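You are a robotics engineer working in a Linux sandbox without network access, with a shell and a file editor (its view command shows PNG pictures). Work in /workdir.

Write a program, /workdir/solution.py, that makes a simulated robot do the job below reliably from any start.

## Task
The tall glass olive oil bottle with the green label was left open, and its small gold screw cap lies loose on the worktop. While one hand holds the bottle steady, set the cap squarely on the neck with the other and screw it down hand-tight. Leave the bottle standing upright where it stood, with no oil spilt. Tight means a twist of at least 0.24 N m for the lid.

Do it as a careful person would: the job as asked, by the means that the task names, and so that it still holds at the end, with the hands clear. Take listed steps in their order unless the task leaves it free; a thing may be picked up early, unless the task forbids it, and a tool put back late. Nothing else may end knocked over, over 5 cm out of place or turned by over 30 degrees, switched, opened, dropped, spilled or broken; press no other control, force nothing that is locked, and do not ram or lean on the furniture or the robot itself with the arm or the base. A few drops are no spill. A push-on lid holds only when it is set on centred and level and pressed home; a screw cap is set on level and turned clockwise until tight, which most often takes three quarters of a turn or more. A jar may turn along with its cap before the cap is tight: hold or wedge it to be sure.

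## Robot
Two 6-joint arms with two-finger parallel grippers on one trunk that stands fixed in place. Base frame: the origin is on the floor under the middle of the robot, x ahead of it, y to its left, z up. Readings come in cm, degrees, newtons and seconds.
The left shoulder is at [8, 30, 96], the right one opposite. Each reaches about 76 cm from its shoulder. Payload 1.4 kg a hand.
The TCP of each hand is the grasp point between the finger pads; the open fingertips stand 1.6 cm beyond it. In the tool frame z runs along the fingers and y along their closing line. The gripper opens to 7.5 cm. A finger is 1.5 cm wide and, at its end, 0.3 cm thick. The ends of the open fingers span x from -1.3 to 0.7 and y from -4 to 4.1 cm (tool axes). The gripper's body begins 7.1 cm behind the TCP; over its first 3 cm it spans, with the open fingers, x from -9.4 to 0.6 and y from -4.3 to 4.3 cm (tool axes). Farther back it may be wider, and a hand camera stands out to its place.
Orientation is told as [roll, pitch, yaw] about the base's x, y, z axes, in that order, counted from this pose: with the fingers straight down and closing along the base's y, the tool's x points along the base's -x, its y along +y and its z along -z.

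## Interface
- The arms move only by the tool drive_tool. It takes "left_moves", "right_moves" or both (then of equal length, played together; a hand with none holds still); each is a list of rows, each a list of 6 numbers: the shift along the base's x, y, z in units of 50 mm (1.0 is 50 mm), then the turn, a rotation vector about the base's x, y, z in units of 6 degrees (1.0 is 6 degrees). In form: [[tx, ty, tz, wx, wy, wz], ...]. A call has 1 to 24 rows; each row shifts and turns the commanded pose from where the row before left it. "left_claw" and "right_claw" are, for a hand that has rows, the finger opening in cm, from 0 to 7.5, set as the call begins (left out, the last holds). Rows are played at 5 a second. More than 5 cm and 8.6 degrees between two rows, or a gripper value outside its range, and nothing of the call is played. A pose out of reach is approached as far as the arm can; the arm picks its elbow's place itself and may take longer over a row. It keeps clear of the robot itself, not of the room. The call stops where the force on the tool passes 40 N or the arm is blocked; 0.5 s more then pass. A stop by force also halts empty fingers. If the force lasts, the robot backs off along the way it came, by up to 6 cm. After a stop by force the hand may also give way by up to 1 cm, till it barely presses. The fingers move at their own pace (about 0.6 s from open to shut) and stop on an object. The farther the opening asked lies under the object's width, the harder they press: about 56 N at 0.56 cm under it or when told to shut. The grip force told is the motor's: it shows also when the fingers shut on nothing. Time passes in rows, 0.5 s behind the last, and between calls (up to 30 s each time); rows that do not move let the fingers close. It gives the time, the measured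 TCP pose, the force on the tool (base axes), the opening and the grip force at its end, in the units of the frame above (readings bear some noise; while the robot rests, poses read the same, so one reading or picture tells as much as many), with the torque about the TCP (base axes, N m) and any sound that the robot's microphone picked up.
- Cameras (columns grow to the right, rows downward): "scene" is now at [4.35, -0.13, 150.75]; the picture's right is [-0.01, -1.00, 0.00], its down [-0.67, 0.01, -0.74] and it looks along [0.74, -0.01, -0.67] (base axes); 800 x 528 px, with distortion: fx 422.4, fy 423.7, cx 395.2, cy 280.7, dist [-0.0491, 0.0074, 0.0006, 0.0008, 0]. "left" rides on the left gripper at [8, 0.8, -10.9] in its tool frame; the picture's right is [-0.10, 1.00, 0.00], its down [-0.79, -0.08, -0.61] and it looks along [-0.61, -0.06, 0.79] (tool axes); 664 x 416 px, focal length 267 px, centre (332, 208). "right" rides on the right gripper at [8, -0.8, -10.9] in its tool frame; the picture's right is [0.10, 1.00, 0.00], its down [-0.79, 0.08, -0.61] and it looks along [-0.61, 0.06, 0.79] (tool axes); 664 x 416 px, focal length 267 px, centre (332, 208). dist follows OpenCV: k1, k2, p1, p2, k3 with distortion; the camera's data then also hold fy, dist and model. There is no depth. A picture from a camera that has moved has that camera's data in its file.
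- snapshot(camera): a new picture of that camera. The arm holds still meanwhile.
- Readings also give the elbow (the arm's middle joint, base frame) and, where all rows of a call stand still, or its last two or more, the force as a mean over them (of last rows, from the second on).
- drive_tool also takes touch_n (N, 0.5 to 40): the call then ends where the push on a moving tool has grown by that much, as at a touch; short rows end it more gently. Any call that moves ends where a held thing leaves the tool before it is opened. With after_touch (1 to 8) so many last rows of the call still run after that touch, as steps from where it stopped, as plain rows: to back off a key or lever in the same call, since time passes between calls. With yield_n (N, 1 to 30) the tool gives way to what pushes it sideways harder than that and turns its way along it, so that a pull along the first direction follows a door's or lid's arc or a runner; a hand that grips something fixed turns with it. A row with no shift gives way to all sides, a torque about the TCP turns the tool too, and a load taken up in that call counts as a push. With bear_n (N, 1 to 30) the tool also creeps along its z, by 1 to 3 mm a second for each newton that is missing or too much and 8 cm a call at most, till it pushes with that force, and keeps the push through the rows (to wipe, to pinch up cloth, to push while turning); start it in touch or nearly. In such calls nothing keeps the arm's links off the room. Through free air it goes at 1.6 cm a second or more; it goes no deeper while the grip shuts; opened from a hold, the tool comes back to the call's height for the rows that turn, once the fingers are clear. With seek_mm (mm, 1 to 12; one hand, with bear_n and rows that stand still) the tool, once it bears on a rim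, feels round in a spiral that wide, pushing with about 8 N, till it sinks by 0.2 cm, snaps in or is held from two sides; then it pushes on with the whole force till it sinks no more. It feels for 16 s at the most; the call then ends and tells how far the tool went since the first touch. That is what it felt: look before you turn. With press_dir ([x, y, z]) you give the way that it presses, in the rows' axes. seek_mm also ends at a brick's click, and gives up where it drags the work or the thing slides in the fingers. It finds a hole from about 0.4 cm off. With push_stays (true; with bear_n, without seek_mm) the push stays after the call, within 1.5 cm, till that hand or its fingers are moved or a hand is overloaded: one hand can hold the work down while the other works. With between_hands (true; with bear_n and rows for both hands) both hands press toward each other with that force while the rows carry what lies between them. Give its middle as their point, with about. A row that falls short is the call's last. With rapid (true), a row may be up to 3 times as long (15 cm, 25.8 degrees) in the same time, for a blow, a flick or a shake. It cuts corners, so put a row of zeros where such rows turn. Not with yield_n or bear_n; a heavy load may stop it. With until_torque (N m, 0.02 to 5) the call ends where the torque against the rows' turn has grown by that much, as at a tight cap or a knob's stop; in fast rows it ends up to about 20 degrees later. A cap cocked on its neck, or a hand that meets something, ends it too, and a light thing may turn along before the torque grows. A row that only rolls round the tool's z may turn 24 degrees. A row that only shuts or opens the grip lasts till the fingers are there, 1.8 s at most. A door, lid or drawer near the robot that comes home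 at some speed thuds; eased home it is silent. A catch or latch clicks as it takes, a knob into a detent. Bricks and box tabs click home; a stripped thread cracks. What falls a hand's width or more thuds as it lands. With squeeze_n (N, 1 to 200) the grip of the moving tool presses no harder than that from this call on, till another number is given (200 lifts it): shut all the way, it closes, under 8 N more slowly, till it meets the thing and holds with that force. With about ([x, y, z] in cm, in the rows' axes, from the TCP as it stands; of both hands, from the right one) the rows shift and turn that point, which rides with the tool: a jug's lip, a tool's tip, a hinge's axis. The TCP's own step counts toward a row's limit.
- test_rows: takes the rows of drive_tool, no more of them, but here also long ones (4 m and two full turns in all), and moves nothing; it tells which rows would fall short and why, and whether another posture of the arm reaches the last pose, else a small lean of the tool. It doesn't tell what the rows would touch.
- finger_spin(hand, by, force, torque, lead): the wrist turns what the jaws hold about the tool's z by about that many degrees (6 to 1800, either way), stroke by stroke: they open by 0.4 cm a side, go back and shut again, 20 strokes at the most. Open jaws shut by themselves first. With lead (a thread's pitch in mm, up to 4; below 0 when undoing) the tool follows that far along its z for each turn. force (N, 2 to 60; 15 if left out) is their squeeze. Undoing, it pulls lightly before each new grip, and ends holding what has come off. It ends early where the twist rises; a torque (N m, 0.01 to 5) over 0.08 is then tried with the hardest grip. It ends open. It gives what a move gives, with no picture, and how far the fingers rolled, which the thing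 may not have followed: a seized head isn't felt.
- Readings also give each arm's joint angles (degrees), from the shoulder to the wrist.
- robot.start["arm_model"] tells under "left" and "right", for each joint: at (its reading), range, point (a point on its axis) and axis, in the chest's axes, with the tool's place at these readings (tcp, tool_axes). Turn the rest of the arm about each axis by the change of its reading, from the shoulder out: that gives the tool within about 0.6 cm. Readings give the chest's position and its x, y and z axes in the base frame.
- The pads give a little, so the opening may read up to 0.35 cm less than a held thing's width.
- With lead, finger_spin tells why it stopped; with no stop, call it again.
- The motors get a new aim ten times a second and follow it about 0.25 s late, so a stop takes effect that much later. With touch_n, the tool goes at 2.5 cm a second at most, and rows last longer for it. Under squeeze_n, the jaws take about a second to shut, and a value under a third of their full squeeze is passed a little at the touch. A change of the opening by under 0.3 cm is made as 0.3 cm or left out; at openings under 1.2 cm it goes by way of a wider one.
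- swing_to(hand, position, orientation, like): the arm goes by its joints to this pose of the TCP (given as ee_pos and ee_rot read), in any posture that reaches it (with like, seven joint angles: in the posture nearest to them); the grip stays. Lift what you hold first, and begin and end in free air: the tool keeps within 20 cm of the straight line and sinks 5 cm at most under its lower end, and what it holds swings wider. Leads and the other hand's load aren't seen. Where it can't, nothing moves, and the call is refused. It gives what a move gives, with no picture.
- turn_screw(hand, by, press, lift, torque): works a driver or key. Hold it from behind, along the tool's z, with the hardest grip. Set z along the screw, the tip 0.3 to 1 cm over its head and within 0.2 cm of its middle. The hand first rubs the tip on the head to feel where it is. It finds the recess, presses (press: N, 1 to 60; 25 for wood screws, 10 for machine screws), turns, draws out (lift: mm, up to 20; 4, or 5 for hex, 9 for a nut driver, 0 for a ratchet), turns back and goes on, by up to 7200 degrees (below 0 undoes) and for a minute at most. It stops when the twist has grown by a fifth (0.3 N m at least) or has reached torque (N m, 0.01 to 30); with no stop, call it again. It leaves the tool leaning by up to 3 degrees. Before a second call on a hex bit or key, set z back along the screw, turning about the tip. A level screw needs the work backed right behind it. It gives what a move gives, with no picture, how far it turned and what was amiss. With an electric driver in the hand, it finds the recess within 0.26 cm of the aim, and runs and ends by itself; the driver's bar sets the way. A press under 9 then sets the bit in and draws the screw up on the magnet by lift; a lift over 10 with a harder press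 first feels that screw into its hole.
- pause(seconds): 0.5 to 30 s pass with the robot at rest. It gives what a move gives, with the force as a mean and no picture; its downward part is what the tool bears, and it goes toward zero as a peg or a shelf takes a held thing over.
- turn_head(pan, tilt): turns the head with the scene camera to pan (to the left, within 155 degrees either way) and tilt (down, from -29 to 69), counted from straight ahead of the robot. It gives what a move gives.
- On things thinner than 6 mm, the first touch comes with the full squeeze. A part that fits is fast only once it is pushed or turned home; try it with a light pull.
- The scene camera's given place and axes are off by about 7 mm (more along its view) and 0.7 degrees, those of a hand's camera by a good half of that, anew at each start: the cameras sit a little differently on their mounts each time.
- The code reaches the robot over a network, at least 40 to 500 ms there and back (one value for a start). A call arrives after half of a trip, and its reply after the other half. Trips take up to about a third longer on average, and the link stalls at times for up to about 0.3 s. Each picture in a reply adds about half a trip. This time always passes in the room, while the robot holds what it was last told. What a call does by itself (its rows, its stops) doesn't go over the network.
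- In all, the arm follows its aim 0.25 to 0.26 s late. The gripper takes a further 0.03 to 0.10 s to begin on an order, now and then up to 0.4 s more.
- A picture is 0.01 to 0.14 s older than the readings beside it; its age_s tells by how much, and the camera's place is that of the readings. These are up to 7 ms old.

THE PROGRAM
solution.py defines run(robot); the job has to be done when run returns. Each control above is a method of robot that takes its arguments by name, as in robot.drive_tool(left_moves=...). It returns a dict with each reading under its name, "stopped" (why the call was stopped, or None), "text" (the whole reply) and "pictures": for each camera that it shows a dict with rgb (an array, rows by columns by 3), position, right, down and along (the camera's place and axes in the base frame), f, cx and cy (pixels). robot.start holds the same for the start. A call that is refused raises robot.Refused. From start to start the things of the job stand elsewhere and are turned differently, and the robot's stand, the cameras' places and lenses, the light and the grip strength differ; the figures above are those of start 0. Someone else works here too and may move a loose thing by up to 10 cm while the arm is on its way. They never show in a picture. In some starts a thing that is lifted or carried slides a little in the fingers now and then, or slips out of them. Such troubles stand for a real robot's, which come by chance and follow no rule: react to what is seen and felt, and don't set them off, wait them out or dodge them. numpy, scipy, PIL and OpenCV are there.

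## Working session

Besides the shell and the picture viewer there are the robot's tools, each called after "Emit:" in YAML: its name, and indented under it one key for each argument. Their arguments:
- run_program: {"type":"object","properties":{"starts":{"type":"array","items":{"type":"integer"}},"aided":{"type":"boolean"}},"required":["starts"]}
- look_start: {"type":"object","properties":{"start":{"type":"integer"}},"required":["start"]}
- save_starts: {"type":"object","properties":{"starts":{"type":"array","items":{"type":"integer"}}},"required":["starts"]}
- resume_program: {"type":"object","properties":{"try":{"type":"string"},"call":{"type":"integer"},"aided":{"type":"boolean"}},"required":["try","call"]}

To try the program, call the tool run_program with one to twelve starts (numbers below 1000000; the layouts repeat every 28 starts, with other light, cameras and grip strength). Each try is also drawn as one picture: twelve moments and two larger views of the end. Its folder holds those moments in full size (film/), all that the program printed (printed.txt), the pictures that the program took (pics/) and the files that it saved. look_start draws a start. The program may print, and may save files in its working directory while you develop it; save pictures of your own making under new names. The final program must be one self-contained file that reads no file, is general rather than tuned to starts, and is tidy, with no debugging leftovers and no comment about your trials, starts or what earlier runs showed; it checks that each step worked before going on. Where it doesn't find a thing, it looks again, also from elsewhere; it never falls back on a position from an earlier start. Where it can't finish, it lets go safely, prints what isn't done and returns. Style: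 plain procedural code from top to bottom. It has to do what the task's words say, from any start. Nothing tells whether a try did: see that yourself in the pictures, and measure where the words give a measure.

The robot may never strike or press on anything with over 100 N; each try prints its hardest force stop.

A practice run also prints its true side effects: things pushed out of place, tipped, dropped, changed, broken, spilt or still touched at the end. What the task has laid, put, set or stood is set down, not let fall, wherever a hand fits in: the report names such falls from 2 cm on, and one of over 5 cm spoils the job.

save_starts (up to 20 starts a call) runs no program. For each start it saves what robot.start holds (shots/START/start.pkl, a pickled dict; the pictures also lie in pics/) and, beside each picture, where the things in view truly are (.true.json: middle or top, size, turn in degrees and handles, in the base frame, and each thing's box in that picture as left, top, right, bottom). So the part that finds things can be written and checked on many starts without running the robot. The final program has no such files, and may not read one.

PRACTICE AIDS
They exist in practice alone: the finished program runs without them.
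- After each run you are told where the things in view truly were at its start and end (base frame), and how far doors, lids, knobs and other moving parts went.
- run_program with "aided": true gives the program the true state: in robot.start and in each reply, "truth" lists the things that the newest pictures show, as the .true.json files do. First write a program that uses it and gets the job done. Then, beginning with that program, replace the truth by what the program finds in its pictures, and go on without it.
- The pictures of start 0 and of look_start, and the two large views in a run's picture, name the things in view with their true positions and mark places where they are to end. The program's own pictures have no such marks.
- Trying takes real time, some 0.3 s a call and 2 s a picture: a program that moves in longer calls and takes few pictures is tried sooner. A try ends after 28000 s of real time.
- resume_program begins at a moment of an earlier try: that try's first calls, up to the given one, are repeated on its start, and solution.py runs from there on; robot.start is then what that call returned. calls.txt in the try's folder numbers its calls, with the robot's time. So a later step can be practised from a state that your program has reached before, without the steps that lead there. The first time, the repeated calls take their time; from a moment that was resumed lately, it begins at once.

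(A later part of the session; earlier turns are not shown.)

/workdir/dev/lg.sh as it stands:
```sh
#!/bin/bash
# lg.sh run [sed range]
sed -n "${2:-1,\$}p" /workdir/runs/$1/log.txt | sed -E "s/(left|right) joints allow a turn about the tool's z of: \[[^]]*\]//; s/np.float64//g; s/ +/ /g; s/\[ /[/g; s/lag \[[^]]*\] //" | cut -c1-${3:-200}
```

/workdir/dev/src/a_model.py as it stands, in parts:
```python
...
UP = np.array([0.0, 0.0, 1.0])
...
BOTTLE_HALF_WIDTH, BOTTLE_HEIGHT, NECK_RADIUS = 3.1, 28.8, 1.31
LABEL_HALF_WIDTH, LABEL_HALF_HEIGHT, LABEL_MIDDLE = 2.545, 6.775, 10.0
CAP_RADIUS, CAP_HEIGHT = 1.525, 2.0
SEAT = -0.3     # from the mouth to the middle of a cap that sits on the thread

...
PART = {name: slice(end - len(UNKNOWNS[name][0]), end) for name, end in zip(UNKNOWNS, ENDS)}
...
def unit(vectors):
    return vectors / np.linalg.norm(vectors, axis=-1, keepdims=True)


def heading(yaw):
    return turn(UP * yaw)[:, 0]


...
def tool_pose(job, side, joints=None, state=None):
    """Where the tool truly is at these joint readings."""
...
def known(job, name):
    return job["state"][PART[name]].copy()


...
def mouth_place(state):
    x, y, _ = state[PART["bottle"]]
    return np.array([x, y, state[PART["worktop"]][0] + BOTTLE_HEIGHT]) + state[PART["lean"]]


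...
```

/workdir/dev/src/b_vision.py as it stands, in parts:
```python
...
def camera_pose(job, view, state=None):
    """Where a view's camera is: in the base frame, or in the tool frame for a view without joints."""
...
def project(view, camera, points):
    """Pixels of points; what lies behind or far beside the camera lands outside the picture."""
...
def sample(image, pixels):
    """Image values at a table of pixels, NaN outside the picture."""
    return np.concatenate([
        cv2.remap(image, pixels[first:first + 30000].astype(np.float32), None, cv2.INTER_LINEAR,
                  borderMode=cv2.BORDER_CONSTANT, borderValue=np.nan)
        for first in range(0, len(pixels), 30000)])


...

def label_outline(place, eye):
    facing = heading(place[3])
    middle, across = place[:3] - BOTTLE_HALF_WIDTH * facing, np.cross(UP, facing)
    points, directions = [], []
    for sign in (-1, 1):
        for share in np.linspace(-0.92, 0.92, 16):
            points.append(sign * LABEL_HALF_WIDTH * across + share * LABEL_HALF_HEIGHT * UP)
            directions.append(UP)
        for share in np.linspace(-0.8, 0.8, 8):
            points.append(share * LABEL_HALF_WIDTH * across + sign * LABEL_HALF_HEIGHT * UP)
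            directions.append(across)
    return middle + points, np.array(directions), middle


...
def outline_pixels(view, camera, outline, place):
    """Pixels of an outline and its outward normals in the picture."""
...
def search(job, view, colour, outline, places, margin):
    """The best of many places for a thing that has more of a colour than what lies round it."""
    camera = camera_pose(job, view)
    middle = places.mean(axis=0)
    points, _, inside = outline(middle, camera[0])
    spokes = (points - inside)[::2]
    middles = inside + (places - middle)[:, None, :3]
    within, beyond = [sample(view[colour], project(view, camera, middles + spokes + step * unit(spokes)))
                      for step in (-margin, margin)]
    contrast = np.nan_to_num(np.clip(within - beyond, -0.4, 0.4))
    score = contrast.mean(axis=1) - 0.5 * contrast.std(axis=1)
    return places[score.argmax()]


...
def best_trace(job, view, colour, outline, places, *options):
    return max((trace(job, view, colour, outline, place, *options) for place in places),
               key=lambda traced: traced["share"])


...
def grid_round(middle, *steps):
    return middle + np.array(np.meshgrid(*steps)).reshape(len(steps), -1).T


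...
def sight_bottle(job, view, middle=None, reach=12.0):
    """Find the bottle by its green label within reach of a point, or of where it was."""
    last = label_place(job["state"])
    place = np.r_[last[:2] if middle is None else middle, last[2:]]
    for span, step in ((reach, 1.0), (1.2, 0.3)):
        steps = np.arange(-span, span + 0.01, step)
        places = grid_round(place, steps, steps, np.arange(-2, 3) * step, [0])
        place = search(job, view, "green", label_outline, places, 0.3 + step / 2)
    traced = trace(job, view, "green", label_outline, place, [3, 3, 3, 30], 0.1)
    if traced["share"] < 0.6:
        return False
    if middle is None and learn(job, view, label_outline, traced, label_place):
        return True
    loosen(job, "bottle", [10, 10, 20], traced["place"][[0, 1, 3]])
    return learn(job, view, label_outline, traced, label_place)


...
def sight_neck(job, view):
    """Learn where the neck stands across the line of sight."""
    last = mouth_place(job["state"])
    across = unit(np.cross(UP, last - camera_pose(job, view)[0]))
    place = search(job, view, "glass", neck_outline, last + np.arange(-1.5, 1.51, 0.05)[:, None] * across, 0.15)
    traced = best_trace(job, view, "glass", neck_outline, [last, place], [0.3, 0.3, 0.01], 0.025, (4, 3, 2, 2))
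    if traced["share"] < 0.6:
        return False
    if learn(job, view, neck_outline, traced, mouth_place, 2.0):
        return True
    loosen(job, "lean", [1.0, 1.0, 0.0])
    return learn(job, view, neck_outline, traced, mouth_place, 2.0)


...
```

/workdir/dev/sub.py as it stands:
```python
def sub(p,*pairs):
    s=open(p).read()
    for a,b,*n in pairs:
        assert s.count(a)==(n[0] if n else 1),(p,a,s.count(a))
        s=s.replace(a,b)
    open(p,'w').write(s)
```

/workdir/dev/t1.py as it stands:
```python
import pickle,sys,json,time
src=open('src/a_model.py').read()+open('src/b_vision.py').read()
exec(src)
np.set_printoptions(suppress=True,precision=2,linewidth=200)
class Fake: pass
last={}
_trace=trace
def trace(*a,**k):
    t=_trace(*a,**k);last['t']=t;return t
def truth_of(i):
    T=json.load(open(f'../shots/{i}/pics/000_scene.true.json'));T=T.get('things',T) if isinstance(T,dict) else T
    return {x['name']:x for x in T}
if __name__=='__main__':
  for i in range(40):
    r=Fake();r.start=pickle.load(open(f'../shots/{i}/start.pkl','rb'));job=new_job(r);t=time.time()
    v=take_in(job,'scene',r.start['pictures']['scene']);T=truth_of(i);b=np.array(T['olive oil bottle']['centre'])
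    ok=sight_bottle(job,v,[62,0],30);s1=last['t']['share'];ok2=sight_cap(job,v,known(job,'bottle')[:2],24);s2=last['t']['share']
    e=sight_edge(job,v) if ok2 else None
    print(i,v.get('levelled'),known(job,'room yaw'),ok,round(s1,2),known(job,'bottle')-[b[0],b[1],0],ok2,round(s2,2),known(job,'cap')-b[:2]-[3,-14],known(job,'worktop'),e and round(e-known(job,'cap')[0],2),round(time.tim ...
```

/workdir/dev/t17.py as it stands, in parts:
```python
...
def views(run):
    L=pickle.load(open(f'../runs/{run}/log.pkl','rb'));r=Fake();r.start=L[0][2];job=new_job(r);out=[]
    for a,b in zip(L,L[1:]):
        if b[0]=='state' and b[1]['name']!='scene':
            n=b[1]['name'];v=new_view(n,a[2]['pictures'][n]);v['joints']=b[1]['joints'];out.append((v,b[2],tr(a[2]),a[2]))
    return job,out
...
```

```bash
cd /workdir; dev/lg.sh 016_start111 '' 150 | grep -E -B3 -A3 "learn False" | cut -c1-170;  dev/lg.sh 016_start102 '' 150 | grep -E -B3 -A3 "learn False" | cut -c1-170; dev/lg.sh 016_start100 '' 190 | grep -E -B16 -A3 "learn False" | cut -c1-190; cat dev/ld.py
```

```text
#7 t18.0 r n16 p [41.89 -2.46 105.8 ] a [37.2 32.2 -0.3] F [-3. -3. -2.] T [-0.02 0.04 -0.01] w 7.5 
#8 look right True oli[57.0, 10.0, 105.4] y-90 t0 lid[60.0, -4.0, 92.0] y-90 t0
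 trace green 0.88 [64.82 18.9 97.28 22.95]
 learn False -> [57.62 9.79 100.98 -0.46]
 learn False -> [64.82 18.9 100.98 22.95]
#9 t20.7 r n7 p [44.21 -0.56 107.83] a [38. 38.2 0.2] F [-3. -2. -3.] T [0.04 -0.03 0.05] w 7.5 
#10 look right True oli[57.0, 10.0, 105.4] y-90 t0 lid[60.0, -4.0, 92.0] y-90 t0
 trace green 0.73 [59.09 11.88 99.91 3.35]
#7 t18.6 r n15 p [49.76 -8.73 106.14] a [25.5 31.7 -0.3] F [-1. -2. -2.] T [-0.03 0.08 -0.03] w 7.5 
#8 look right True oli[67.0, 0.0, 105.4] y-90 t0 lid[70.0, -14.0, 92.0] y-90 t0
 trace green 0.85 [69.34 1.7 100.08 8.49]
 learn False -> [67.66 -0.18 100.91 0.08]
 learn True -> [69.35 1.82 100.57 8.48]
 trace gold 0.71 [76.05 -13.3 90.39]
 trace gold 0.37 [70.49 -13.69 91.18]
 REL True est [-0.04 0.02 1.66] true [-0.09 0.04 1.2 ] held [-0.04 -0.05 0.09] -6.1
#54 t120.6 r n9 p [67.36 0.06 119.93] a [23.6 -6. -0.1] F [8. 3. 4.] T [-0.05 0.06 -0.01] w 3.13 oli[67.1, 0.0, 105.4] y-90 t0 lid[67.1, 0.0, 119.5] y-80 t0
#55 t123.8 r n13 p [67.32 -0.11 119.89] a [30. -7.6 0.1] F [6. 3. 3.] T [0.07 0.03 -0.36] w 3.11 oli[67.0, -0.1, 105.4] y-90 t0 lid[67.0, -0.2, 119.5] y-77 t0
#56 t127.9 r n17 p [67.26 -0.03 119.8 ] a [15.6 -7.1 0.1] F [-6. -4. -2.] T [0.06 -0.12 0.07] w 3.11 oli[66.9, 0.0, 105.4] y-90 t0 lid[66.9, -0.1, 119.5] y-92 t0
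#57 t132.1 r n18 p [67.2 -0.06 119.85] a [31.3 -7.3 -0.2] F [-4. -0. -2.] T [-0.02 -0.07 -0.1 ] w 3.11 oli[66.9, -0.1, 105.4] y-90 t0 lid[66.8, -0.1, 119.5] y-76 t0
#58 t136.2 r n17 p [67.22 -0.05 119.84] a [15.8 -6.9 0. ] F [-5. -4. -1.] T [0. -0.07 0.04] w 3.11 oli[66.9, 0.0, 105.4] y-90 t0 lid[66.8, -0.1, 119.5] y-91 t0
#59 t140.2 r n17 p [67.31 -0.13 119.87] a [30.1 -7.2 0.3] F [-3. 1. -0.] T [-0.03 0.02 -0.48] w 3.09 oli[66.9, -0.2, 105.4] y-90 t1 lid[66.7, -0.4, 119.5] y-87 t1
#60 t144.3 r n17 p [67.26 -0.17 119.87] a [15.8 -7.2 0.1] F [-3. -3. -0.] T [-0.07 0.07 0.07] w 3.09 oli[66.8, -0.1, 105.4] y-90 t1 lid[66.6, -0.2, 119.5] y-101 t1
#61 t148.3 r n17 p [67.2 -0.02 119.87] a [31.8 -7.2 -0.1] F [0. 1. 3.] T [-0.05 0.08 -0.07] w 3.09 oli[66.8, -0.1, 105.4] y-90 t1 lid[66.6, -0.2, 119.5] y-85 t1
#62 t152.6 r n18 p [67.13 -0.19 119.89] a [16.1 -7.2 0.1] F [-5. -3. -2.] T [0.02 0.02 0.06] w 3.09 oli[66.8, -0.2, 105.5] y-90 t1 lid[66.5, -0.3, 119.5] y-101 t1
#63 t156.7 r n17 p [67.24 -0.02 119.88] a [30.8 -7.2 0.2] F [-7. -2. -3.] T [-0.03 -0.07 -0.4 ] w 3.06 oli[66.7, -0.2, 105.5] y-90 t1 lid[66.4, -0.4, 119.5] y-97 t2
#64 t160.7 r n17 p [67.19 -0.15 119.89] a [16. -7.6 0.7] F [-6. -3. -3.] T [0.1 -0.03 0.03] w 3.06 oli[66.7, -0.2, 105.5] y-90 t2 lid[66.3, -0.3, 119.5] y-111 t2
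#65 t163.8 r n12 p [67.16 0.05 119.96] a [23.4 -7.9 0.4] F [2. 2. -0.] T [0.01 -0.08 -0.02] w 3.06 oli[66.7, -0.1, 105.5] y-90 t2 lid[66.3, -0.2, 119.5] y-104 t2
#66 look right True oli[66.7, -0.1, 105.5] y-90 t2 lid[66.3, -0.2, 119.5] y-104 t2
 trace warm 0.44 [0.21 -0.09 -0.08 -6.15]
 trace warm 0.8 [0.37 -0.03 -1.09 -5.64]
 learn False -> [-0.04 -0.05 0.09 -5.64]
 learn True -> [0.26 -0.02 -0.97 -5.64]
 REL True est [-0.23 0.05 -0.07] true [-0.41 0.07 -0.4 ] held [0.03 -0.01 -0.67] -6.1
 set_on True
exec(open('t1.py').read().split("if __name__")[0]);exec(open('src/c_motion.py').read());exec(open('ov.py').read())
def tr(r):
    t=r.get('truth');t=t.get('things',t) if isinstance(t,dict) else t
    return {x['name']:x for x in t or []}
def load(run):
    L=pickle.load(open(f'../runs/{run}/log.pkl','rb'));r=Fake();r.start=L[0][2];return new_job(r),[e for e in L[1:] if e[0]!='state']
```

```bash
cd /workdir/dev; cat t1.py | head -30; cat > t30.py <<'E'
exec(open('t17.py').read().split("if __name__")[0])
import glob,os,re
def dataset(kind,pat='01[3-9]_*'):
    "views after which a trace of this colour was made"
    for d in sorted(glob.glob('../runs/'+pat)):
        run=os.path.basename(d)
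        if not os.path.exists(d+'/log.pkl'): continue
        txt=open(d+'/log.txt').read().split('\n');kinds=[]
        for i,l in enumerate(txt):
            if re.match(r'#\d+ look (left|right)',l):
                k=set()
                for m in txt[i+1:]:
                    if m.startswith('#'): break
                    if m.strip().startswith('trace'): k.add(m.split()[1])
                kinds.append((l.split()[0],k))
        job,vs=views(run)
        for (n,k),(v,st,T,rep) in zip(kinds,vs):
            if kind in k:
                job['state']=st.copy();job['reply']=rep if v['name']+'_grip_width' in rep else job['reply']
                yield run,n,job,v,T
if __name__=='__main__':
    tiles=[]
    for run,n,job,v,T in dataset('green','016_*'):
        if n not in('#8',) : continue
        b=np.array(T['olive oil bottle']['centre']);place=np.r_[b[0]+.4,b[1],101,0]
        t=trace(job,v,'green',label_outline,place,[3,3,3,30],0.1)
        place=t['place'];cam=camera_pose(job,v);f=heading(place[3]);ac=np.cross(UP,f)
        hs=np.arange(8,-8,-0.04);ws=np.arange(3.6,-3.6,-0.04)
        P=place[:3]-3.1*f+hs[:,None,None]*UP+ws[None,:,None]*ac
        px=project(v,cam,P);a=np.nan_to_num(sample(v['rgb'].astype(np.float32),px)).astype(np.uint8);g=np.nan_to_num(sample(v['green'],px))
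        g=np.dstack([np.clip((g+0.3)/0.9*255,0,255).astype(np.uint8)]*3)
        for im in(a,g):
            for k in range(0,400,25): im[k,:8]=(255,0,0)
        tiles.append(np.vstack([a,g]));print(run,n,round(t['share'],2),place.round(2),b)
    cv2.imwrite('/tmp/m.png',np.hstack(tiles[:10])[:,:,::-1])
E
python3 t30.py
```

```text
import pickle,sys,json,time
src=open('src/a_model.py').read()+open('src/b_vision.py').read()
exec(src)
np.set_printoptions(suppress=True,precision=2,linewidth=200)
class Fake: pass
last={}
_trace=trace
def trace(*a,**k):
    t=_trace(*a,**k);last['t']=t;return t
def truth_of(i):
    T=json.load(open(f'../shots/{i}/pics/000_scene.true.json'));T=T.get('things',T) if isinstance(T,dict) else T
    return {x['name']:x for x in T}
if __name__=='__main__':
  for i in range(40):
    r=Fake();r.start=pickle.load(open(f'../shots/{i}/start.pkl','rb'));job=new_job(r);t=time.time()
    v=take_in(job,'scene',r.start['pictures']['scene']);T=truth_of(i);b=np.array(T['olive oil bottle']['centre'])
    ok=sight_bottle(job,v,[62,0],30);s1=last['t']['share'];ok2=sight_cap(job,v,known(job,'bottle')[:2],24);s2=last['t']['share']
    e=sight_edge(job,v) if ok2 else None
    print(i,v.get('levelled'),known(job,'room yaw'),ok,round(s1,2),known(job,'bottle')-[b[0],b[1],0],ok2,round(s2,2),known(job,'cap')-b[:2]-[3,-14],known(job,'worktop'),e and round(e-known(job,'cap')[0],2),round(time.time()-t,1))
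016_start100 #8 0.92 [ 67.49   0.11 100.9   -1.84] [ 67.    0.  105.4]
016_start101 #8 0.96 [ 62.57   0.15 101.    -1.47] [ 62.    0.  105.4]
016_start102 #8 0.94 [ 67.28   0.1  101.04  -0.9 ] [ 67.    0.  105.4]
016_start103 #8 0.92 [ 62.61   0.13 101.17  -1.28] [ 62.    0.  105.4]
016_start104 #8 0.94 [ 67.34   4.97 101.06  -0.82] [ 67.    5.  105.4]
016_start105 #8 0.92 [ 62.52  15.12 101.07  -0.61] [ 62.   15.  105.4]
016_start106 #8 0.98 [ 62.53   0.08 101.09  -0.42] [ 62.    0.  105.4]
016_start107 #8 0.94 [ 62.43   5.06 100.99  -0.91] [ 62.    5.  105.4]
016_start108 #8 0.98 [ 57.66  -0.09 101.06  -1.2 ] [ 57.    0.  105.4]
016_start109 #8 0.9 [ 62.39  15.08 101.05  -1.42] [ 62.   15.  105.4]
016_start110 #8 0.98 [ 62.73   9.85 101.02  -1.12] [ 62.   10.  105.4]
016_start111 #8 0.88 [ 57.49  10.18 101.07  -1.03] [ 57.   10.  105.4]
```

View /tmp/m.png

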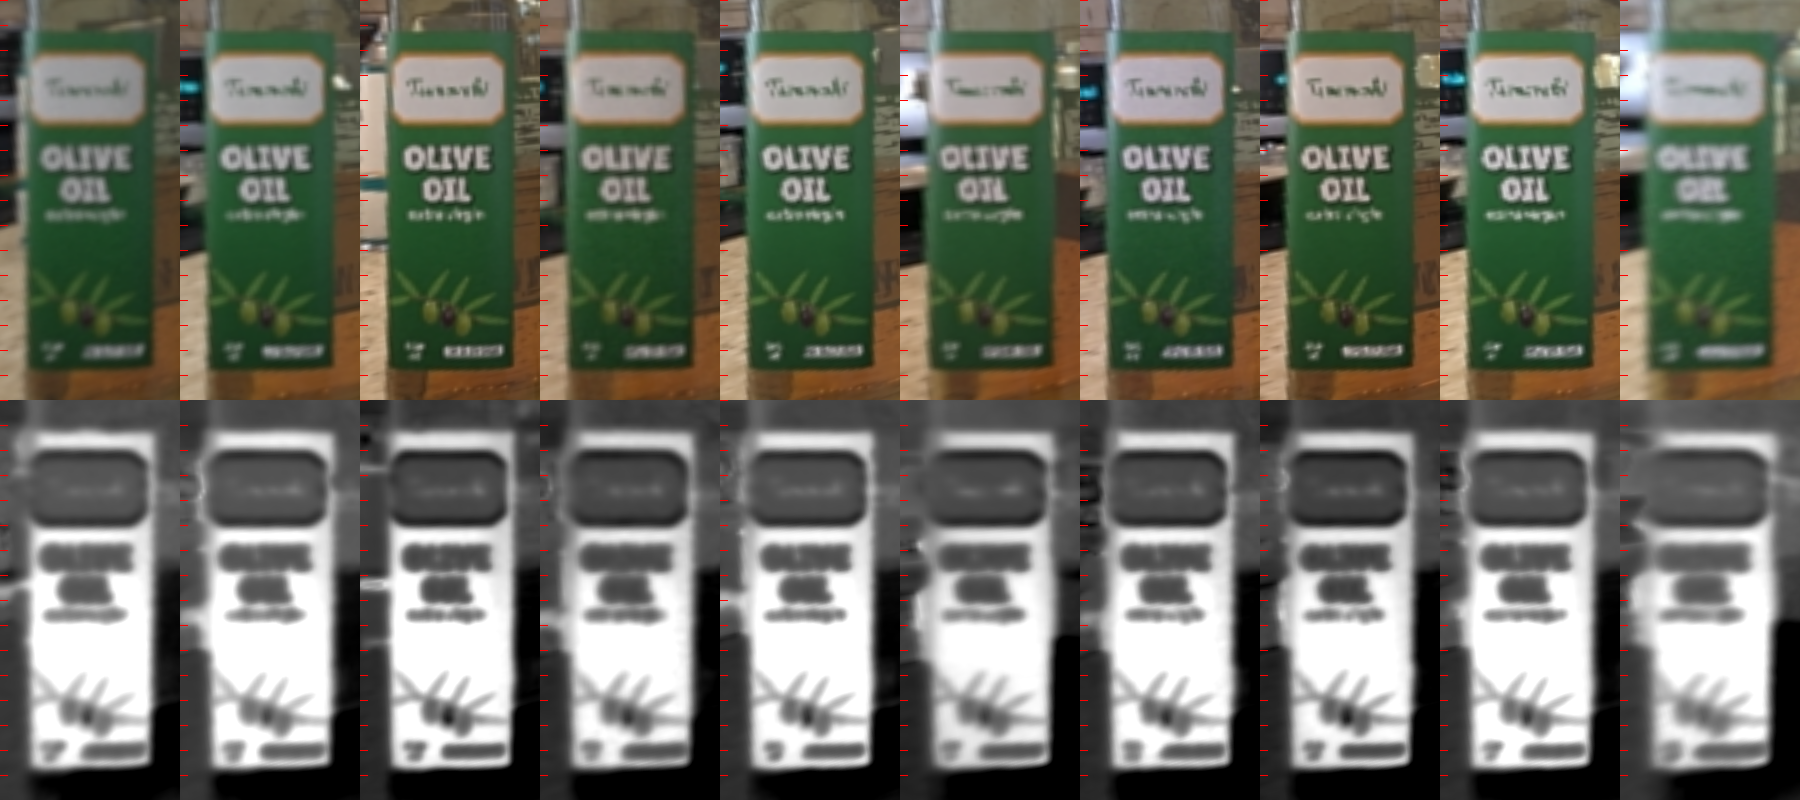

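```bash
cd /workdir/dev; cp -r src src_v2; python3 - <<'E'
from sub import sub
sub('src/b_vision.py',
('''def label_outline(place, eye):
    facing = heading(place[3])
    middle, across = place[:3] - BOTTLE_HALF_WIDTH * facing, np.cross(UP, facing)
    points, directions = [], []
    for sign in (-1, 1):
        for share in np.linspace(-0.92, 0.92, 16):
            points.append(sign * LABEL_HALF_WIDTH * across + share * LABEL_HALF_HEIGHT * UP)
            directions.append(UP)
        for share in np.linspace(-0.8, 0.8, 8):
            points.append(share * LABEL_HALF_WIDTH * across + sign * LABEL_HALF_HEIGHT * UP)
            directions.append(across)
    return middle + points, np.array(directions), middle
''','''def label_outline(place, eye):
    """The label's green field, which a white band crosses near its top."""
    facing = heading(place[3])
    middle, across = place[:3] - BOTTLE_HALF_WIDTH * facing, np.cross(UP, facing)
    rim = [(sign * LABEL_HALF_WIDTH * across + height * UP, UP, sign * across)
           for sign in (-1, 1) for height in np.linspace(0.5 - LABEL_HALF_HEIGHT, LABEL_BAND[0] - 0.3, 14)]
    for height, sign in zip((-LABEL_HALF_HEIGHT, *LABEL_BAND, LABEL_HALF_HEIGHT), (-1, 1, -1, 1)):
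        rim += [(share * LABEL_HALF_WIDTH * across + height * UP, across, sign * UP)
                for share in np.linspace(-0.7, 0.7, 8)]
    points, directions, outward = np.moveaxis(np.array(rim), 1, 0)
    return middle + points, directions, middle + points - outward
'''),
('''    spokes = (points - inside)[::2]
    middles = inside + (places - middle)[:, None, :3]
    within, beyond = [sample(view[colour], project(view, camera, middles + spokes + step * unit(spokes)))
                      for step in (-margin, margin)]
''','''    rims, outward = points[::2] + (places - middle)[:, None, :3], unit(points - inside)[::2]
    within, beyond = [sample(view[colour], project(view, camera, rims + step * outward)) for step in (-margin, margin)]
'''))
sub('src/a_model.py',('LABEL_MIDDLE = 2.545, 6.775, 10.0\n','LABEL_MIDDLE = 2.545, 6.775, 10.0\nLABEL_BAND = (3.0, 5.9)\n'))
E
cat > t31.py <<'E'
exec(open('t30.py').read().split("\nif __name__")[0])
R=[]
for run,n,job,v,T in dataset('green','016_*'):
    b=np.array(T['olive oil bottle']['centre']);place=np.r_[b[0]+.4,b[1],101,0]
    t=trace(job,v,'green',label_outline,place,[3,3,3,30],0.1)
    cam=camera_pose(job,v);px,nn=outline_pixels(v,cam,label_outline,t['place'])
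    P,_,I=label_outline(t['place'],cam[0]);sc=np.linalg.norm(project(v,cam,P+0.01*(P-I))-px,axis=1)*100
    e=np.sum((t['edges']-px)*nn,axis=1);e[np.abs(e)>2.5]=np.nan
    r=[np.nanmean(x) for x in np.split(e,[14,28,36,44,52])];s=[np.mean(x) for x in np.split(sc,[14,28,36,44,52])]
    R.append(r+s);
    if run<'016_start104': print(run,n,round(t['share'],2),t['place']-[b[0],b[1],101,0],np.array(r),np.array(s))
print(np.nanmean(R,axis=0),np.nanstd(R,axis=0))
E
python3 t31.py
```

```text
016_start100 #5 0.95 [ 0.55 -0.01  0.07  0.97] [ 0.01 -0.    0.02  0.86  0.62  0.38] [ 7.41  8.87 10.25  9.22  8.94  8.86]
016_start100 #8 0.98 [ 0.51  0.14 -0.11 -1.8 ] [-0.01  0.08  0.06  0.59  0.3   0.1 ] [8.6  7.12 9.8  9.15 8.97 8.92]
016_start100 #38 0.88 [0.5  0.14 0.23 1.78] [-0.14 -0.05  0.09  1.35  0.29  0.31] [11.65 12.22 15.68  9.15  7.99  7.68]
016_start100 #40 0.9 [0.51 0.19 0.18 1.27] [-0.04 -0.66  0.04  1.03  0.37  0.15] [14.76 15.55 19.97 10.07  8.55  8.15]
016_start101 #5 0.88 [ 0.32 -0.16 -0.13  0.24] [0.11 0.1  0.02 1.06 1.03 0.05] [6.67 8.01 8.91 8.71 8.65 8.63]
016_start101 #8 0.95 [ 0.6   0.19 -0.01 -1.3 ] [ 0.01 -0.11  0.03  0.86  0.36  0.28] [7.82 6.52 8.82 8.65 8.6  8.59]
016_start101 #39 0.83 [ 0.42  0.18 -0.09 -0.12] [-0.11 -0.26 -0.34  1.88  0.29  0.53] [12.74 12.61 16.51  9.38  8.15  7.82]
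016_start101 #41 0.82 [ 0.99  0.35  0.05 -2.69] [-0.08  0.23  0.11  1.52  0.54  0.37] [15.65 15.2  20.32 10.13  8.58  8.17]
016_start102 #5 0.98 [ 0.66 -0.12 -0.14  0.26] [ 0.04 -0.01  0.01  1.08  0.51  0.14] [ 7.69  9.11 10.1   9.48  9.31  9.26]
016_start102 #8 0.98 [ 0.29  0.12  0.03 -0.76] [ 0.05 -0.02  0.02  0.93  0.48  0.1 ] [ 8.85  7.45 10.3   9.16  8.86  8.78]
016_start103 #5 0.98 [ 0.5  -0.33 -0.06  1.22] [ 0.09  0.01  0.05  0.69  0.22 -0.  ] [6.68 8.02 9.12 8.66 8.53 8.49]
016_start103 #8 0.97 [ 0.62  0.14  0.17 -1.17] [-0.01 -0.07  0.03  0.73  0.35  0.05] [7.58 6.39 8.54 8.33 8.27 8.25]
016_start103 #37 0.97 [ 0.6   0.2   0.12 -0.67] [-0.16 -0.58  0.08  0.99  0.09 -0.02] [13.08 12.81 17.29  9.66  8.37  8.02]
016_start103 #39 0.82 [1.01 0.58 0.03 0.13] [-0.06 -0.62  0.48  0.87  0.13 -0.07] [15.9  15.81 21.27 10.41  8.79  8.36]
016_start103 #87 1.0 [ 0.94  0.37 -0.33  2.45] [ 0.01 -0.01  0.03  0.72  0.15 -0.03] [6.74 8.09 9.21 8.69 8.55 8.51]
016_start103 #90 0.97 [ 0.19 -0.33  0.06  0.22] [-0.   -0.14  0.04  0.81  0.31  0.02] [8.26 6.96 9.25 8.75 8.62 8.57]
016_start103 #107 0.98 [ 1.04  0.14 -0.    3.02] [-0.58 -0.28  0.12  0.96  0.01  0.02] [11.88 12.39 16.26  9.41  8.21  7.88]
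016_start103 #109 0.78 [0.73 0.29 0.   0.64] [-0.07 -1.08 -0.08  1.02  0.1  -0.05] [15.68 16.22 21.69 10.6   8.94  8.51]
[-0.04 -0.14  0.08  1.02  0.37  0.13 10.67 10.52 13.81  9.34  8.59  8.39] [0.14 0.35 0.16 0.25 0.23 0.14 3.45 3.53 4.92 0.66 0.35 0.43]
```

```bash
cd /workdir/dev; python3 - <<'E'
from sub import sub
sub('src/a_model.py',('LABEL_BAND = (3.0, 5.9)','LABEL_BAND = (3.12, 5.85)'))
sub('src/b_vision.py',('''    traced = trace(job, view, "green", label_outline, place, [3, 3, 3, 30], 0.1)
''','''    traced = best_trace(job, view, "green", label_outline, [place, last], [3, 3, 3, 30], 0.1)
'''))
E
cat > t32.py <<'E'
exec(open('t30.py').read().split("\nif __name__")[0])
import time
learn=lambda job,view,outline,traced,*a:last.update(l=traced) or True
rng=np.random.default_rng(0);E=[]
for run,n,job,v,T in dataset('green','01[46]_*'):
    b=np.array(T['olive oil bottle']['centre']);st=job['state'].copy();row=[]
    for k in range(3):
        job['state']=st.copy();a=rng.uniform(0,6.3)
        if k: job['state'][PART['bottle']]+=np.r_[np.cos(a),np.sin(a),0]*rng.uniform(3,10)
        t0=time.time();ok=sight_bottle(job,v);e=last['l']['place']-[b[0]+.5,b[1],101,0];E.append(np.r_[e,last['l']['share']])
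        if not ok or np.abs(e[:3]).max()>0.7 or last['l']['share']<0.8: print(run,n,k,ok,e,round(last['l']['share'],2))
E=np.array(E);print(len(E),E.mean(0),E.std(0),time.time()-t0)
E
python3 t32.py; python3 t1.py | awk '{print}' | cut -c1-110 | head -40
```

```text
014_start2 #38 2 False [ 0.01  0.09  0.29 -0.18] 0.92
016_start106 #100 1 True [1.54 1.2  0.22 7.71] 0.8
016_start108 #38 1 True [-0.11  0.15  0.01 -0.02] 0.78
016_start108 #38 2 True [ 1.16 -0.12  1.34 -0.26] 0.6
016_start111 #10 0 True [ 1.5   1.8  -0.03  3.68] 0.75
016_start111 #10 2 True [ 1.5   1.8  -0.03  3.66] 0.75
213 [ 0.04  0.06  0.06 -0.16  0.95] [0.28 0.28 0.18 1.1  0.06] 0.08014774322509766
0 True [0.1] True 0.0 [0.41 0.56 2.27] True 0.0 [-0.55  0.53] [91.] -9.61 0.7
1 True [0.46] True 0.0 [-0.41 -0.29 -1.92] True 0.0 [ 0.06 -0.19] [91.] -10.85 0.6
2 True [0.2] True 0.0 [-2.2   0.59  3.75] True 0.0 [0.14 0.34] [91.] -10.31 0.7
3 True [-0.27] True 0.0 [ 0.69  0.12 -0.15] True 0.0 [1.13 0.04] [91.] -10.96 0.7
4 True [0.85] True 0.0 [1.62 0.56 0.69] True 0.0 [0.9  1.37] [91.] -9.92 0.6
5 True [0.15] True 0.0 [ 0.69 -0.04  1.17] True 0.0 [ 2.36 -0.48] [91.] -11.62 0.7
6 True [-0.5] True 0.0 [-2.25 -0.28 -0.75] True 0.0 [-1.11 -0.14] [91.] -10.38 0.6
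7 True [0.08] True 0.0 [1.88 1.15 0.96] True 0.0 [-0.04 -0.1 ] [91.] -14.72 0.6
8 True [0.06] True 0.0 [ 0.16 -0.02  2.35] True 0.0 [-1.03 -0.11] [91.] -9.6 0.6
9 True [0.11] True 0.0 [-1.2  -0.51  0.14] True 0.0 [-0.17 -0.48] [91.] -10.83 0.8
10 True [-0.61] True 0.0 [-0.19 -0.43 -2.16] True 0.0 [-0.04 -0.5 ] [91.] -10.2 0.7
11 True [0.31] True 0.0 [-0.18  0.41  1.51] True 0.0 [-0.37  0.44] [91.] -9.25 0.8
12 True [-0.14] True 0.0 [-0.26  0.26  2.54] True 0.0 [ 0.77 -0.  ] [91.] -11.09 0.8
13 True [-0.84] True 0.0 [-2.33 -1.01  3.16] True 0.0 [-0.38 -1.26] [91.] -10.63 0.6
14 True [0.14] True 0.0 [0.84 0.19 3.07] True 0.0 [-0.02  0.04] [91.] -10.01 0.6
15 True [0.48] True 0.0 [0.37 0.36 3.19] True 0.0 [-0.78  0.26] [91.] -9.53 0.7
16 True [-0.74] True 0.0 [-0.89 -1.13 -1.73] True 0.0 [-0.46 -1.2 ] [91.] -10.41 0.7
17 True [-0.15] True 0.0 [ 0.8  -0.47 -1.07] True 0.0 [ 0.91 -0.38] [91.] -10.16 0.7
18 True [0.11] True 0.0 [-0.11  0.18 -0.54] True 0.0 [0.32 0.15] [91.] -10.93 0.8
19 True [0.56] True 0.0 [0.32 0.34 1.  ] True 0.0 [0.04 0.37] [91.] -9.54 0.7
20 True [0.37] True 0.0 [ 0.76 -0.23  1.05] True 0.0 [ 0.4  -0.17] [91.] -9.46 0.8
21 True [0.21] True 0.0 [ 0.66 -0.23 -0.23] True 0.0 [ 0.81 -0.6 ] [91.] -10.7 1.1
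22 True [-0.35] True 0.0 [-1.16 -0.47 -2.71] True 0.0 [ 0.75 -0.69] [91.] -10.91 0.9
23 True [-0.12] True 0.0 [-1.67  0.1   0.88] True 0.0 [-0.79 -0.21] [91.] -10.28 1.0
24 True [0.37] True 0.0 [-1.91  0.36  1.05] True 0.0 [-1.55  0.54] [91.] -10.39 0.7
25 True [-0.42] True 0.0 [-0.04 -0.03  5.51] True 0.0 [-0.21 -0.38] [91.] -10.81 1.0
26 True [0.35] True 0.0 [1.24 0.17 0.34] True 0.0 [ 1.56 -0.41] [91.] -10.63 0.9
27 True [-0.92] True 0.0 [-0.02 -0.27  2.45] True 0.0 [ 0.13 -0.59] [91.] -10.13 1.0
28 True [0.14] True 0.0 [-1.16  0.53  2.82] True 0.0 [-2.25  0.5 ] [91.] -9.01 0.8
29 True [0.4] True 0.0 [0.42 1.02 0.78] True 0.0 [-0.68  2.42] [91.] -9.72 0.7
30 True [-0.31] True 0.0 [1.9  0.39 2.44] True 0.0 [0.92 0.24] [91.] -9.48 0.7
31 True [0.37] True 0.0 [-1.04  0.51  0.48] True 0.0 [-0.74  0.53] [91.] -9.86 0.8
32 True [-0.29] True 0.0 [2.71 1.25 1.14] True 0.0 [-0.2  -0.89] [91.] -9.35 0.7
33 True [-0.76] True 0.0 [ 1.41 -0.25  0.38] True 0.0 [ 1.91 -0.54] [91.] -10.98 0.6
34 True [-0.1] True 0.0 [0.49 0.34 0.32] True 0.0 [ 1.32 -0.01] [91.] -10.78 0.7
35 True [-0.21] True 0.0 [-0.41 -1.   -3.19] True 0.0 [ 1.72 -1.39] [91.] -11.35 0.7
36 True [0.06] True 0.0 [-0.93 -0.35  3.12] True 0.0 [-1.3 -0.5] [91.] -9.5 0.7
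37 True [0.41] True 0.0 [ 0.35 -0.3   0.16] True 0.0 [ 0.36 -0.24] [91.] -10.8 0.8
38 True [0.57] True 0.0 [ 0.68  0.82 -0.46] True 0.0 [-0.79  1.28] [91.] -9.78 0.7
39 True [0.23] True 0.0 [0.6  0.03 2.99] True 0.0 [-0.05 -0.1 ] [91.] -9.54 0.7
```

```bash
cd /workdir/dev; cat > t33.py <<'E'
exec(open('t30.py').read().split("\nif __name__")[0])
def true_mouth(job,v,T):
    p,R=tool_pose(job,v['name'],v['joints']);c=p+R@known(job,'held cap')
    return c-(np.array(T['lid']['centre'])-T['olive oil bottle']['centre']-14.4*UP)
if __name__=='__main__':
  tiles=[];seen={}
  for run,n,job,v,T in dataset('glass','01[46]_*'):
    seen[run]=seen.get(run,0)+1
    if run not in sys.argv[1:] or seen[run]>3: continue
    M=true_mouth(job,v,T);cam=camera_pose(job,v)
    t=(cam[0]-M)*[1,1,0];d=np.linalg.norm(t);t/=d;ac=np.cross(UP,t)
    hs=np.arange(0.5,-9,-0.03);rs=np.arange(-2.4,2.4,0.03)
    near=np.abs(rs)/d
    P=M+hs[:,None,None]*UP+(np.abs(rs)*near)[None,:,None]*t+(rs*np.sqrt(1-near**2))[None,:,None]*ac
    px=project(v,cam,P)
    a=np.nan_to_num(sample(v['rgb'].astype(np.float32),px)).astype(np.uint8);g=np.nan_to_num(sample(v['glass'],px));g=g-np.median(g)
    g=np.dstack([np.clip((g+0.12)/0.24*255,0,255).astype(np.uint8)]*3)
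    for im in (a,g):
        for k in range(-9,1): im[min(int((0.5-k)/0.03),len(hs)-1),:8]=(255,0,0)
        for r in (-1.31,1.31): im[::12,int(round((r+2.4)/0.03))]=(255,0,255)
    tiles.append(np.vstack([a,g]))
  h=(len(tiles)+1)//2
  cv2.imwrite('/tmp/m.png',np.vstack([np.hstack(tiles[:h]),np.hstack(tiles[h:])])[:,:,::-1])
E
python3 t33.py 016_start10{0,1,3,4,6,7,8,9}
```

```text
(no output)
```

View /tmp/m.png

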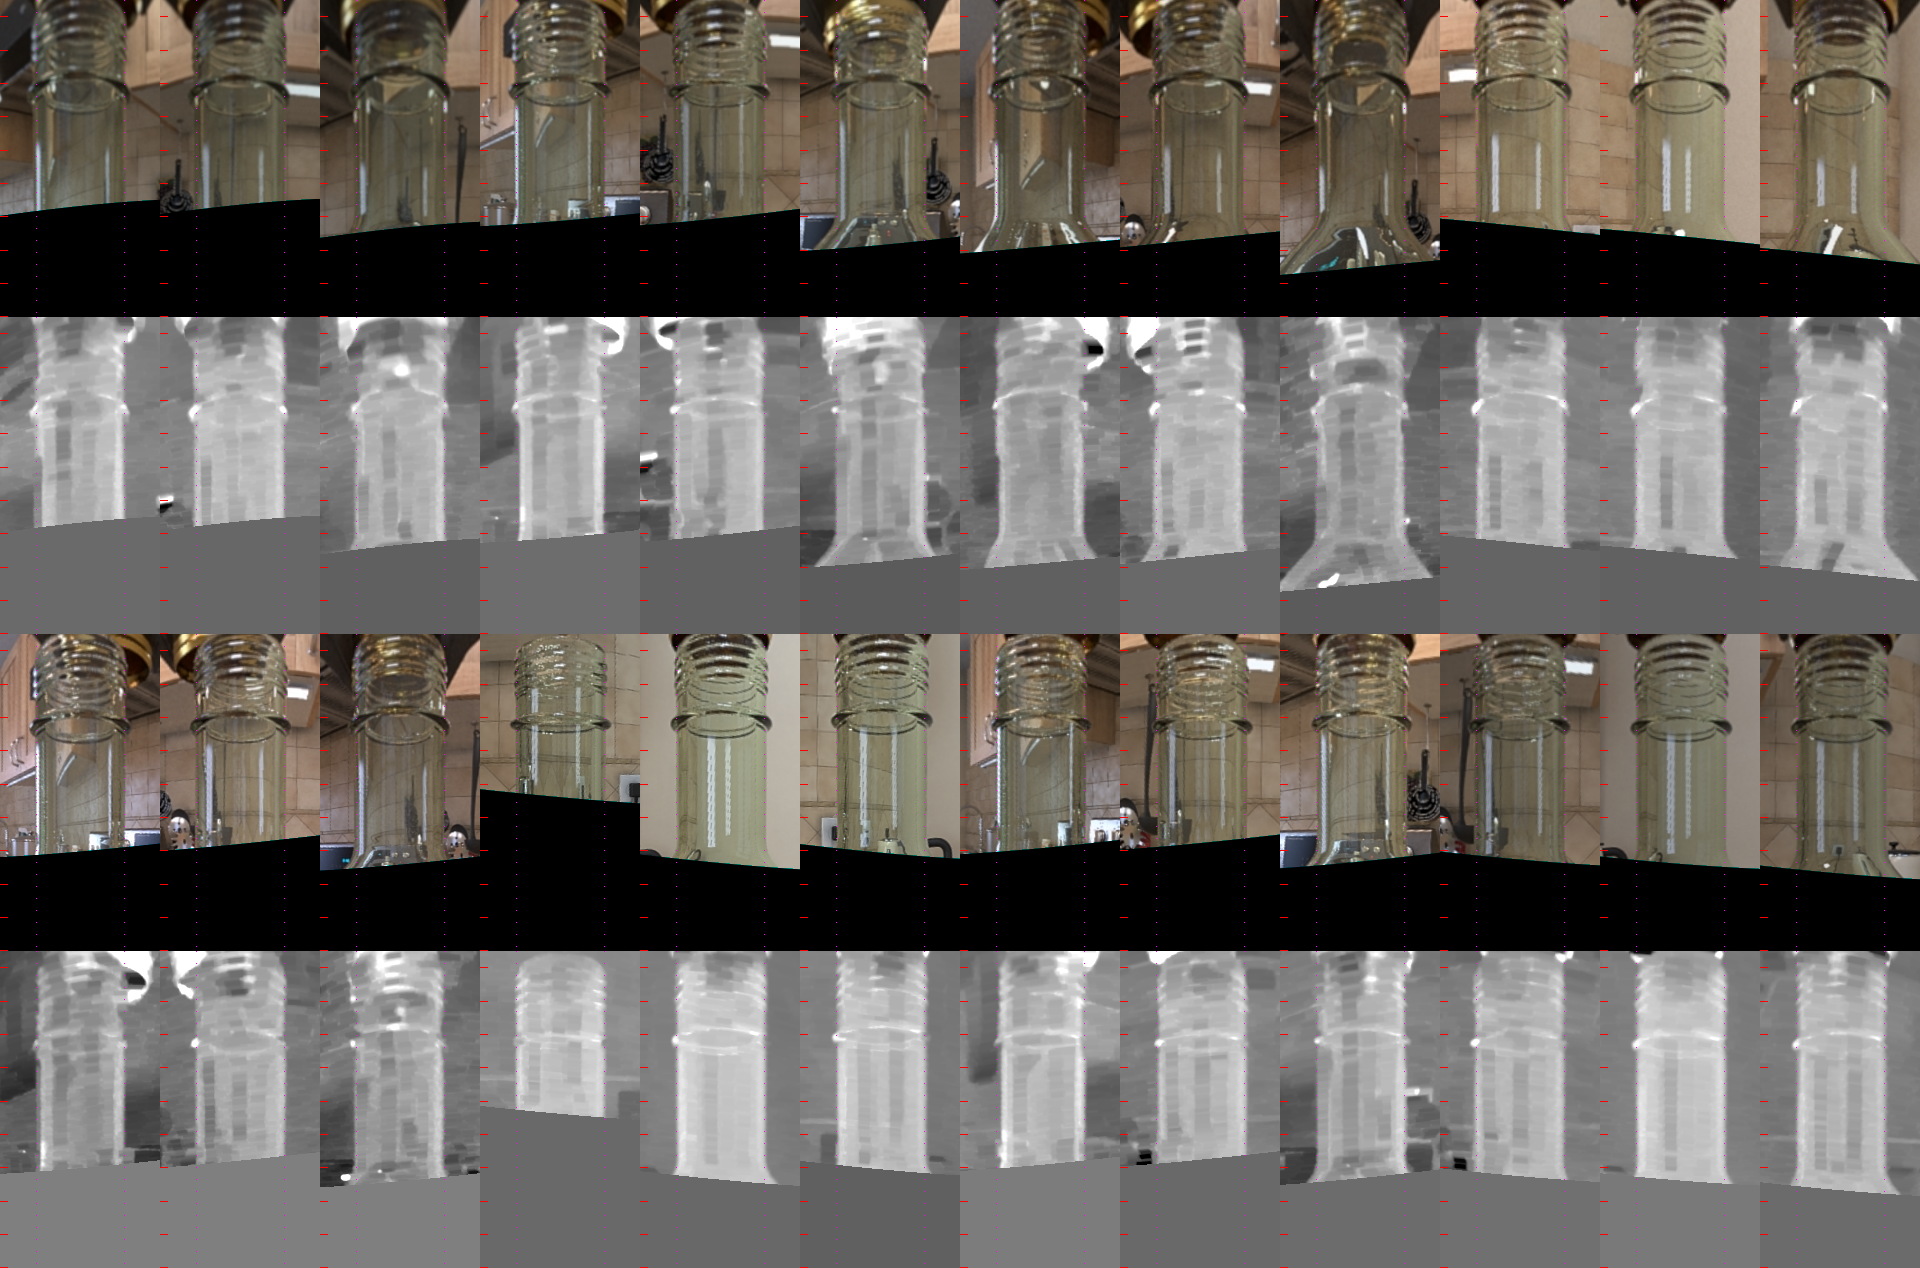

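```bash
cd /workdir/dev; python3 - <<'E'
from sub import sub
sub('src/b_vision.py',('''    across = unit(np.cross(UP, last - camera_pose(job, view)[0]))
    place = search(job, view, "glass", neck_outline, last + np.arange(-1.5, 1.51, 0.05)[:, None] * across, 0.15)
    traced = best_trace(job, view, "glass", neck_outline, [last, place], [0.3, 0.3, 0.01], 0.025, (4, 3, 2, 2))
''','''    steps = np.arange(-2.0, 2.01, 0.1)
    place = search(job, view, "glass", neck_outline, grid_round(last, steps, steps, [0]), 0.15)
    traced = best_trace(job, view, "glass", neck_outline, [last, place], [0.5, 0.5, 0.01], 0.025, (4, 3, 2, 2))
'''))
E
cat > t34.py <<'E'
exec(open('t33.py').read().split("\nif __name__=='__main__':\n  tiles")[0])
learn=lambda job,view,outline,traced,*a:last.update(l=traced) or True
_bt=best_trace
def best_trace(*a): last['l']=_bt(*a);return last['l']
rng=np.random.default_rng(0);E=[]
for run,n,job,v,T in dataset('glass','01[46]_*'):
    st=job['state'].copy();M=true_mouth(job,v,T);al=unit((M-camera_pose(job,v)[0])*[1,1,0]);ac=np.cross(UP,al)
    for k in range(3):
        job['state']=st.copy();a=rng.uniform(0,6.3)
        if k: job['state'][PART['bottle']][:2]+=(M-mouth_place(st))[:2]+np.r_[np.cos(a),np.sin(a)]*rng.uniform(0,1.5)
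        ok=sight_neck(job,v);d=last['l']['place']-M;e=np.r_[d@al,d@ac,last['l']['share']];E.append(e)
        if not ok or abs(e[1])>0.2 or e[2]<0.7: print(run,n,k,ok,e)
E=np.array(E);print(len(E),E.mean(0),E.std(0))
E
python3 t34.py
```

```text
014_start0 #50 2 False [1.2  0.24 0.43]
014_start16 #48 1 False [-1.08  0.17  0.37]
014_start16 #48 2 False [-2.74 -0.41  0.25]
014_start2 #46 1 False [1.16 0.17 0.36]
014_start2 #46 2 False [-1.91 -0.22  0.39]
016_start100 #47 2 False [-0.9  -0.22  0.29]
016_start100 #49 1 True [ 1.53 -0.22  0.71]
016_start100 #49 2 False [0.98 0.22 0.5 ]
016_start100 #51 2 False [-2.02 -0.24  0.29]
016_start101 #51 1 False [0.78 0.2  0.36]
016_start101 #51 2 False [0.77 0.2  0.36]
016_start101 #53 0 False [3.39 0.47 0.46]
016_start101 #53 1 False [2.84 0.4  0.39]
016_start101 #53 2 False [ 1.23 -0.23  0.46]
016_start101 #60 0 False [2.25 0.24 0.43]
016_start101 #60 1 False [0.9  0.08 0.46]
016_start103 #49 0 False [2.94 0.33 0.5 ]
016_start103 #49 1 False [3.26 0.37 0.5 ]
016_start103 #51 0 False [1.59 0.39 0.36]
016_start103 #51 2 False [1.56 0.39 0.36]
016_start103 #53 1 False [-1.47 -0.24  0.21]
016_start103 #58 0 False [2.8  0.35 0.5 ]
016_start103 #60 0 False [2.57 0.45 0.5 ]
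016_start103 #60 1 False [0.78 0.21 0.5 ]
016_start103 #60 2 False [2.52 0.44 0.5 ]
016_start103 #62 0 True [-0.3   0.01  0.64]
016_start103 #62 1 True [ 0.06 -0.04  0.68]
016_start103 #62 2 True [-0.3   0.01  0.61]
016_start103 #67 1 False [3.22 0.29 0.5 ]
016_start103 #67 2 False [-2.5  -0.3   0.25]
016_start103 #69 0 False [3.03 0.44 0.5 ]
016_start103 #69 1 False [1.03 0.18 0.46]
016_start103 #71 1 False [-2.08 -0.25  0.29]
016_start103 #71 2 False [ 1.07 -0.17  0.43]
016_start103 #119 0 False [1.89 0.33 0.5 ]
016_start103 #121 1 False [-2.1  -0.22  0.21]
016_start103 #121 2 True [-0.49 -0.05  0.68]
016_start104 #50 0 False [-0.17 -0.    0.57]
016_start104 #50 1 False [ 0.11 -0.04  0.57]
016_start104 #50 2 False [1.89 0.25 0.36]
016_start104 #52 2 False [1.82 0.25 0.5 ]
016_start104 #54 0 True [-0.29 -0.    0.68]
016_start104 #54 1 True [0.06 0.03 0.61]
016_start104 #54 2 True [0.09 0.03 0.64]
016_start105 #58 1 False [-1.88 -0.23  0.36]
016_start105 #58 2 False [1.94 0.26 0.32]
016_start105 #60 0 False [-1.99 -0.22  0.46]
016_start105 #60 2 False [-1.48 -0.15  0.43]
016_start106 #49 0 False [-1.1  -0.21  0.5 ]
016_start106 #51 0 False [0.95 0.17 0.39]
016_start106 #51 1 False [-1.89 -0.24  0.5 ]
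016_start106 #51 2 True [ 1.79 -0.31  0.68]
016_start106 #53 0 False [3.56 0.63 0.43]
016_start106 #53 1 False [2.31 0.43 0.39]
016_start106 #53 2 False [1.84 0.36 0.39]
016_start106 #58 0 False [-0.92 -0.19  0.5 ]
016_start106 #58 1 False [-2.11 -0.35  0.43]
016_start106 #60 0 False [2.37 0.33 0.43]
016_start106 #60 1 False [-2.54 -0.32  0.43]
016_start106 #60 2 False [2.17 0.31 0.43]
016_start106 #62 0 False [3.7  0.53 0.46]
016_start106 #62 2 False [1.5  0.23 0.46]
016_start106 #67 2 False [-0.74 -0.16  0.5 ]
016_start106 #71 1 False [3.09 0.45 0.46]
016_start106 #71 2 False [2.86 0.41 0.46]
016_start107 #49 0 False [1.9  0.25 0.38]
016_start107 #49 1 False [1.39 0.19 0.38]
016_start107 #49 2 False [0.98 0.14 0.43]
016_start108 #48 0 False [0.96 0.05 0.46]
016_start108 #48 2 False [-1.48  0.09  0.5 ]
016_start108 #50 1 False [2.12 0.24 0.5 ]
016_start108 #50 2 False [1.07 0.12 0.5 ]
016_start109 #51 0 False [1.79 0.26 0.43]
016_start109 #51 1 False [1.28 0.2  0.46]
016_start109 #51 2 False [1.21 0.19 0.43]
016_start110 #51 0 False [1.03 0.11 0.5 ]
016_start110 #51 1 False [-2.45 -0.29  0.46]
016_start110 #51 2 False [-1.63 -0.2   0.46]
016_start111 #54 1 False [1.47 0.12 0.43]
016_start111 #54 2 False [ 1.43 -0.31  0.46]
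174 [0.24 0.02 0.7 ] [1.27 0.19 0.25]
```

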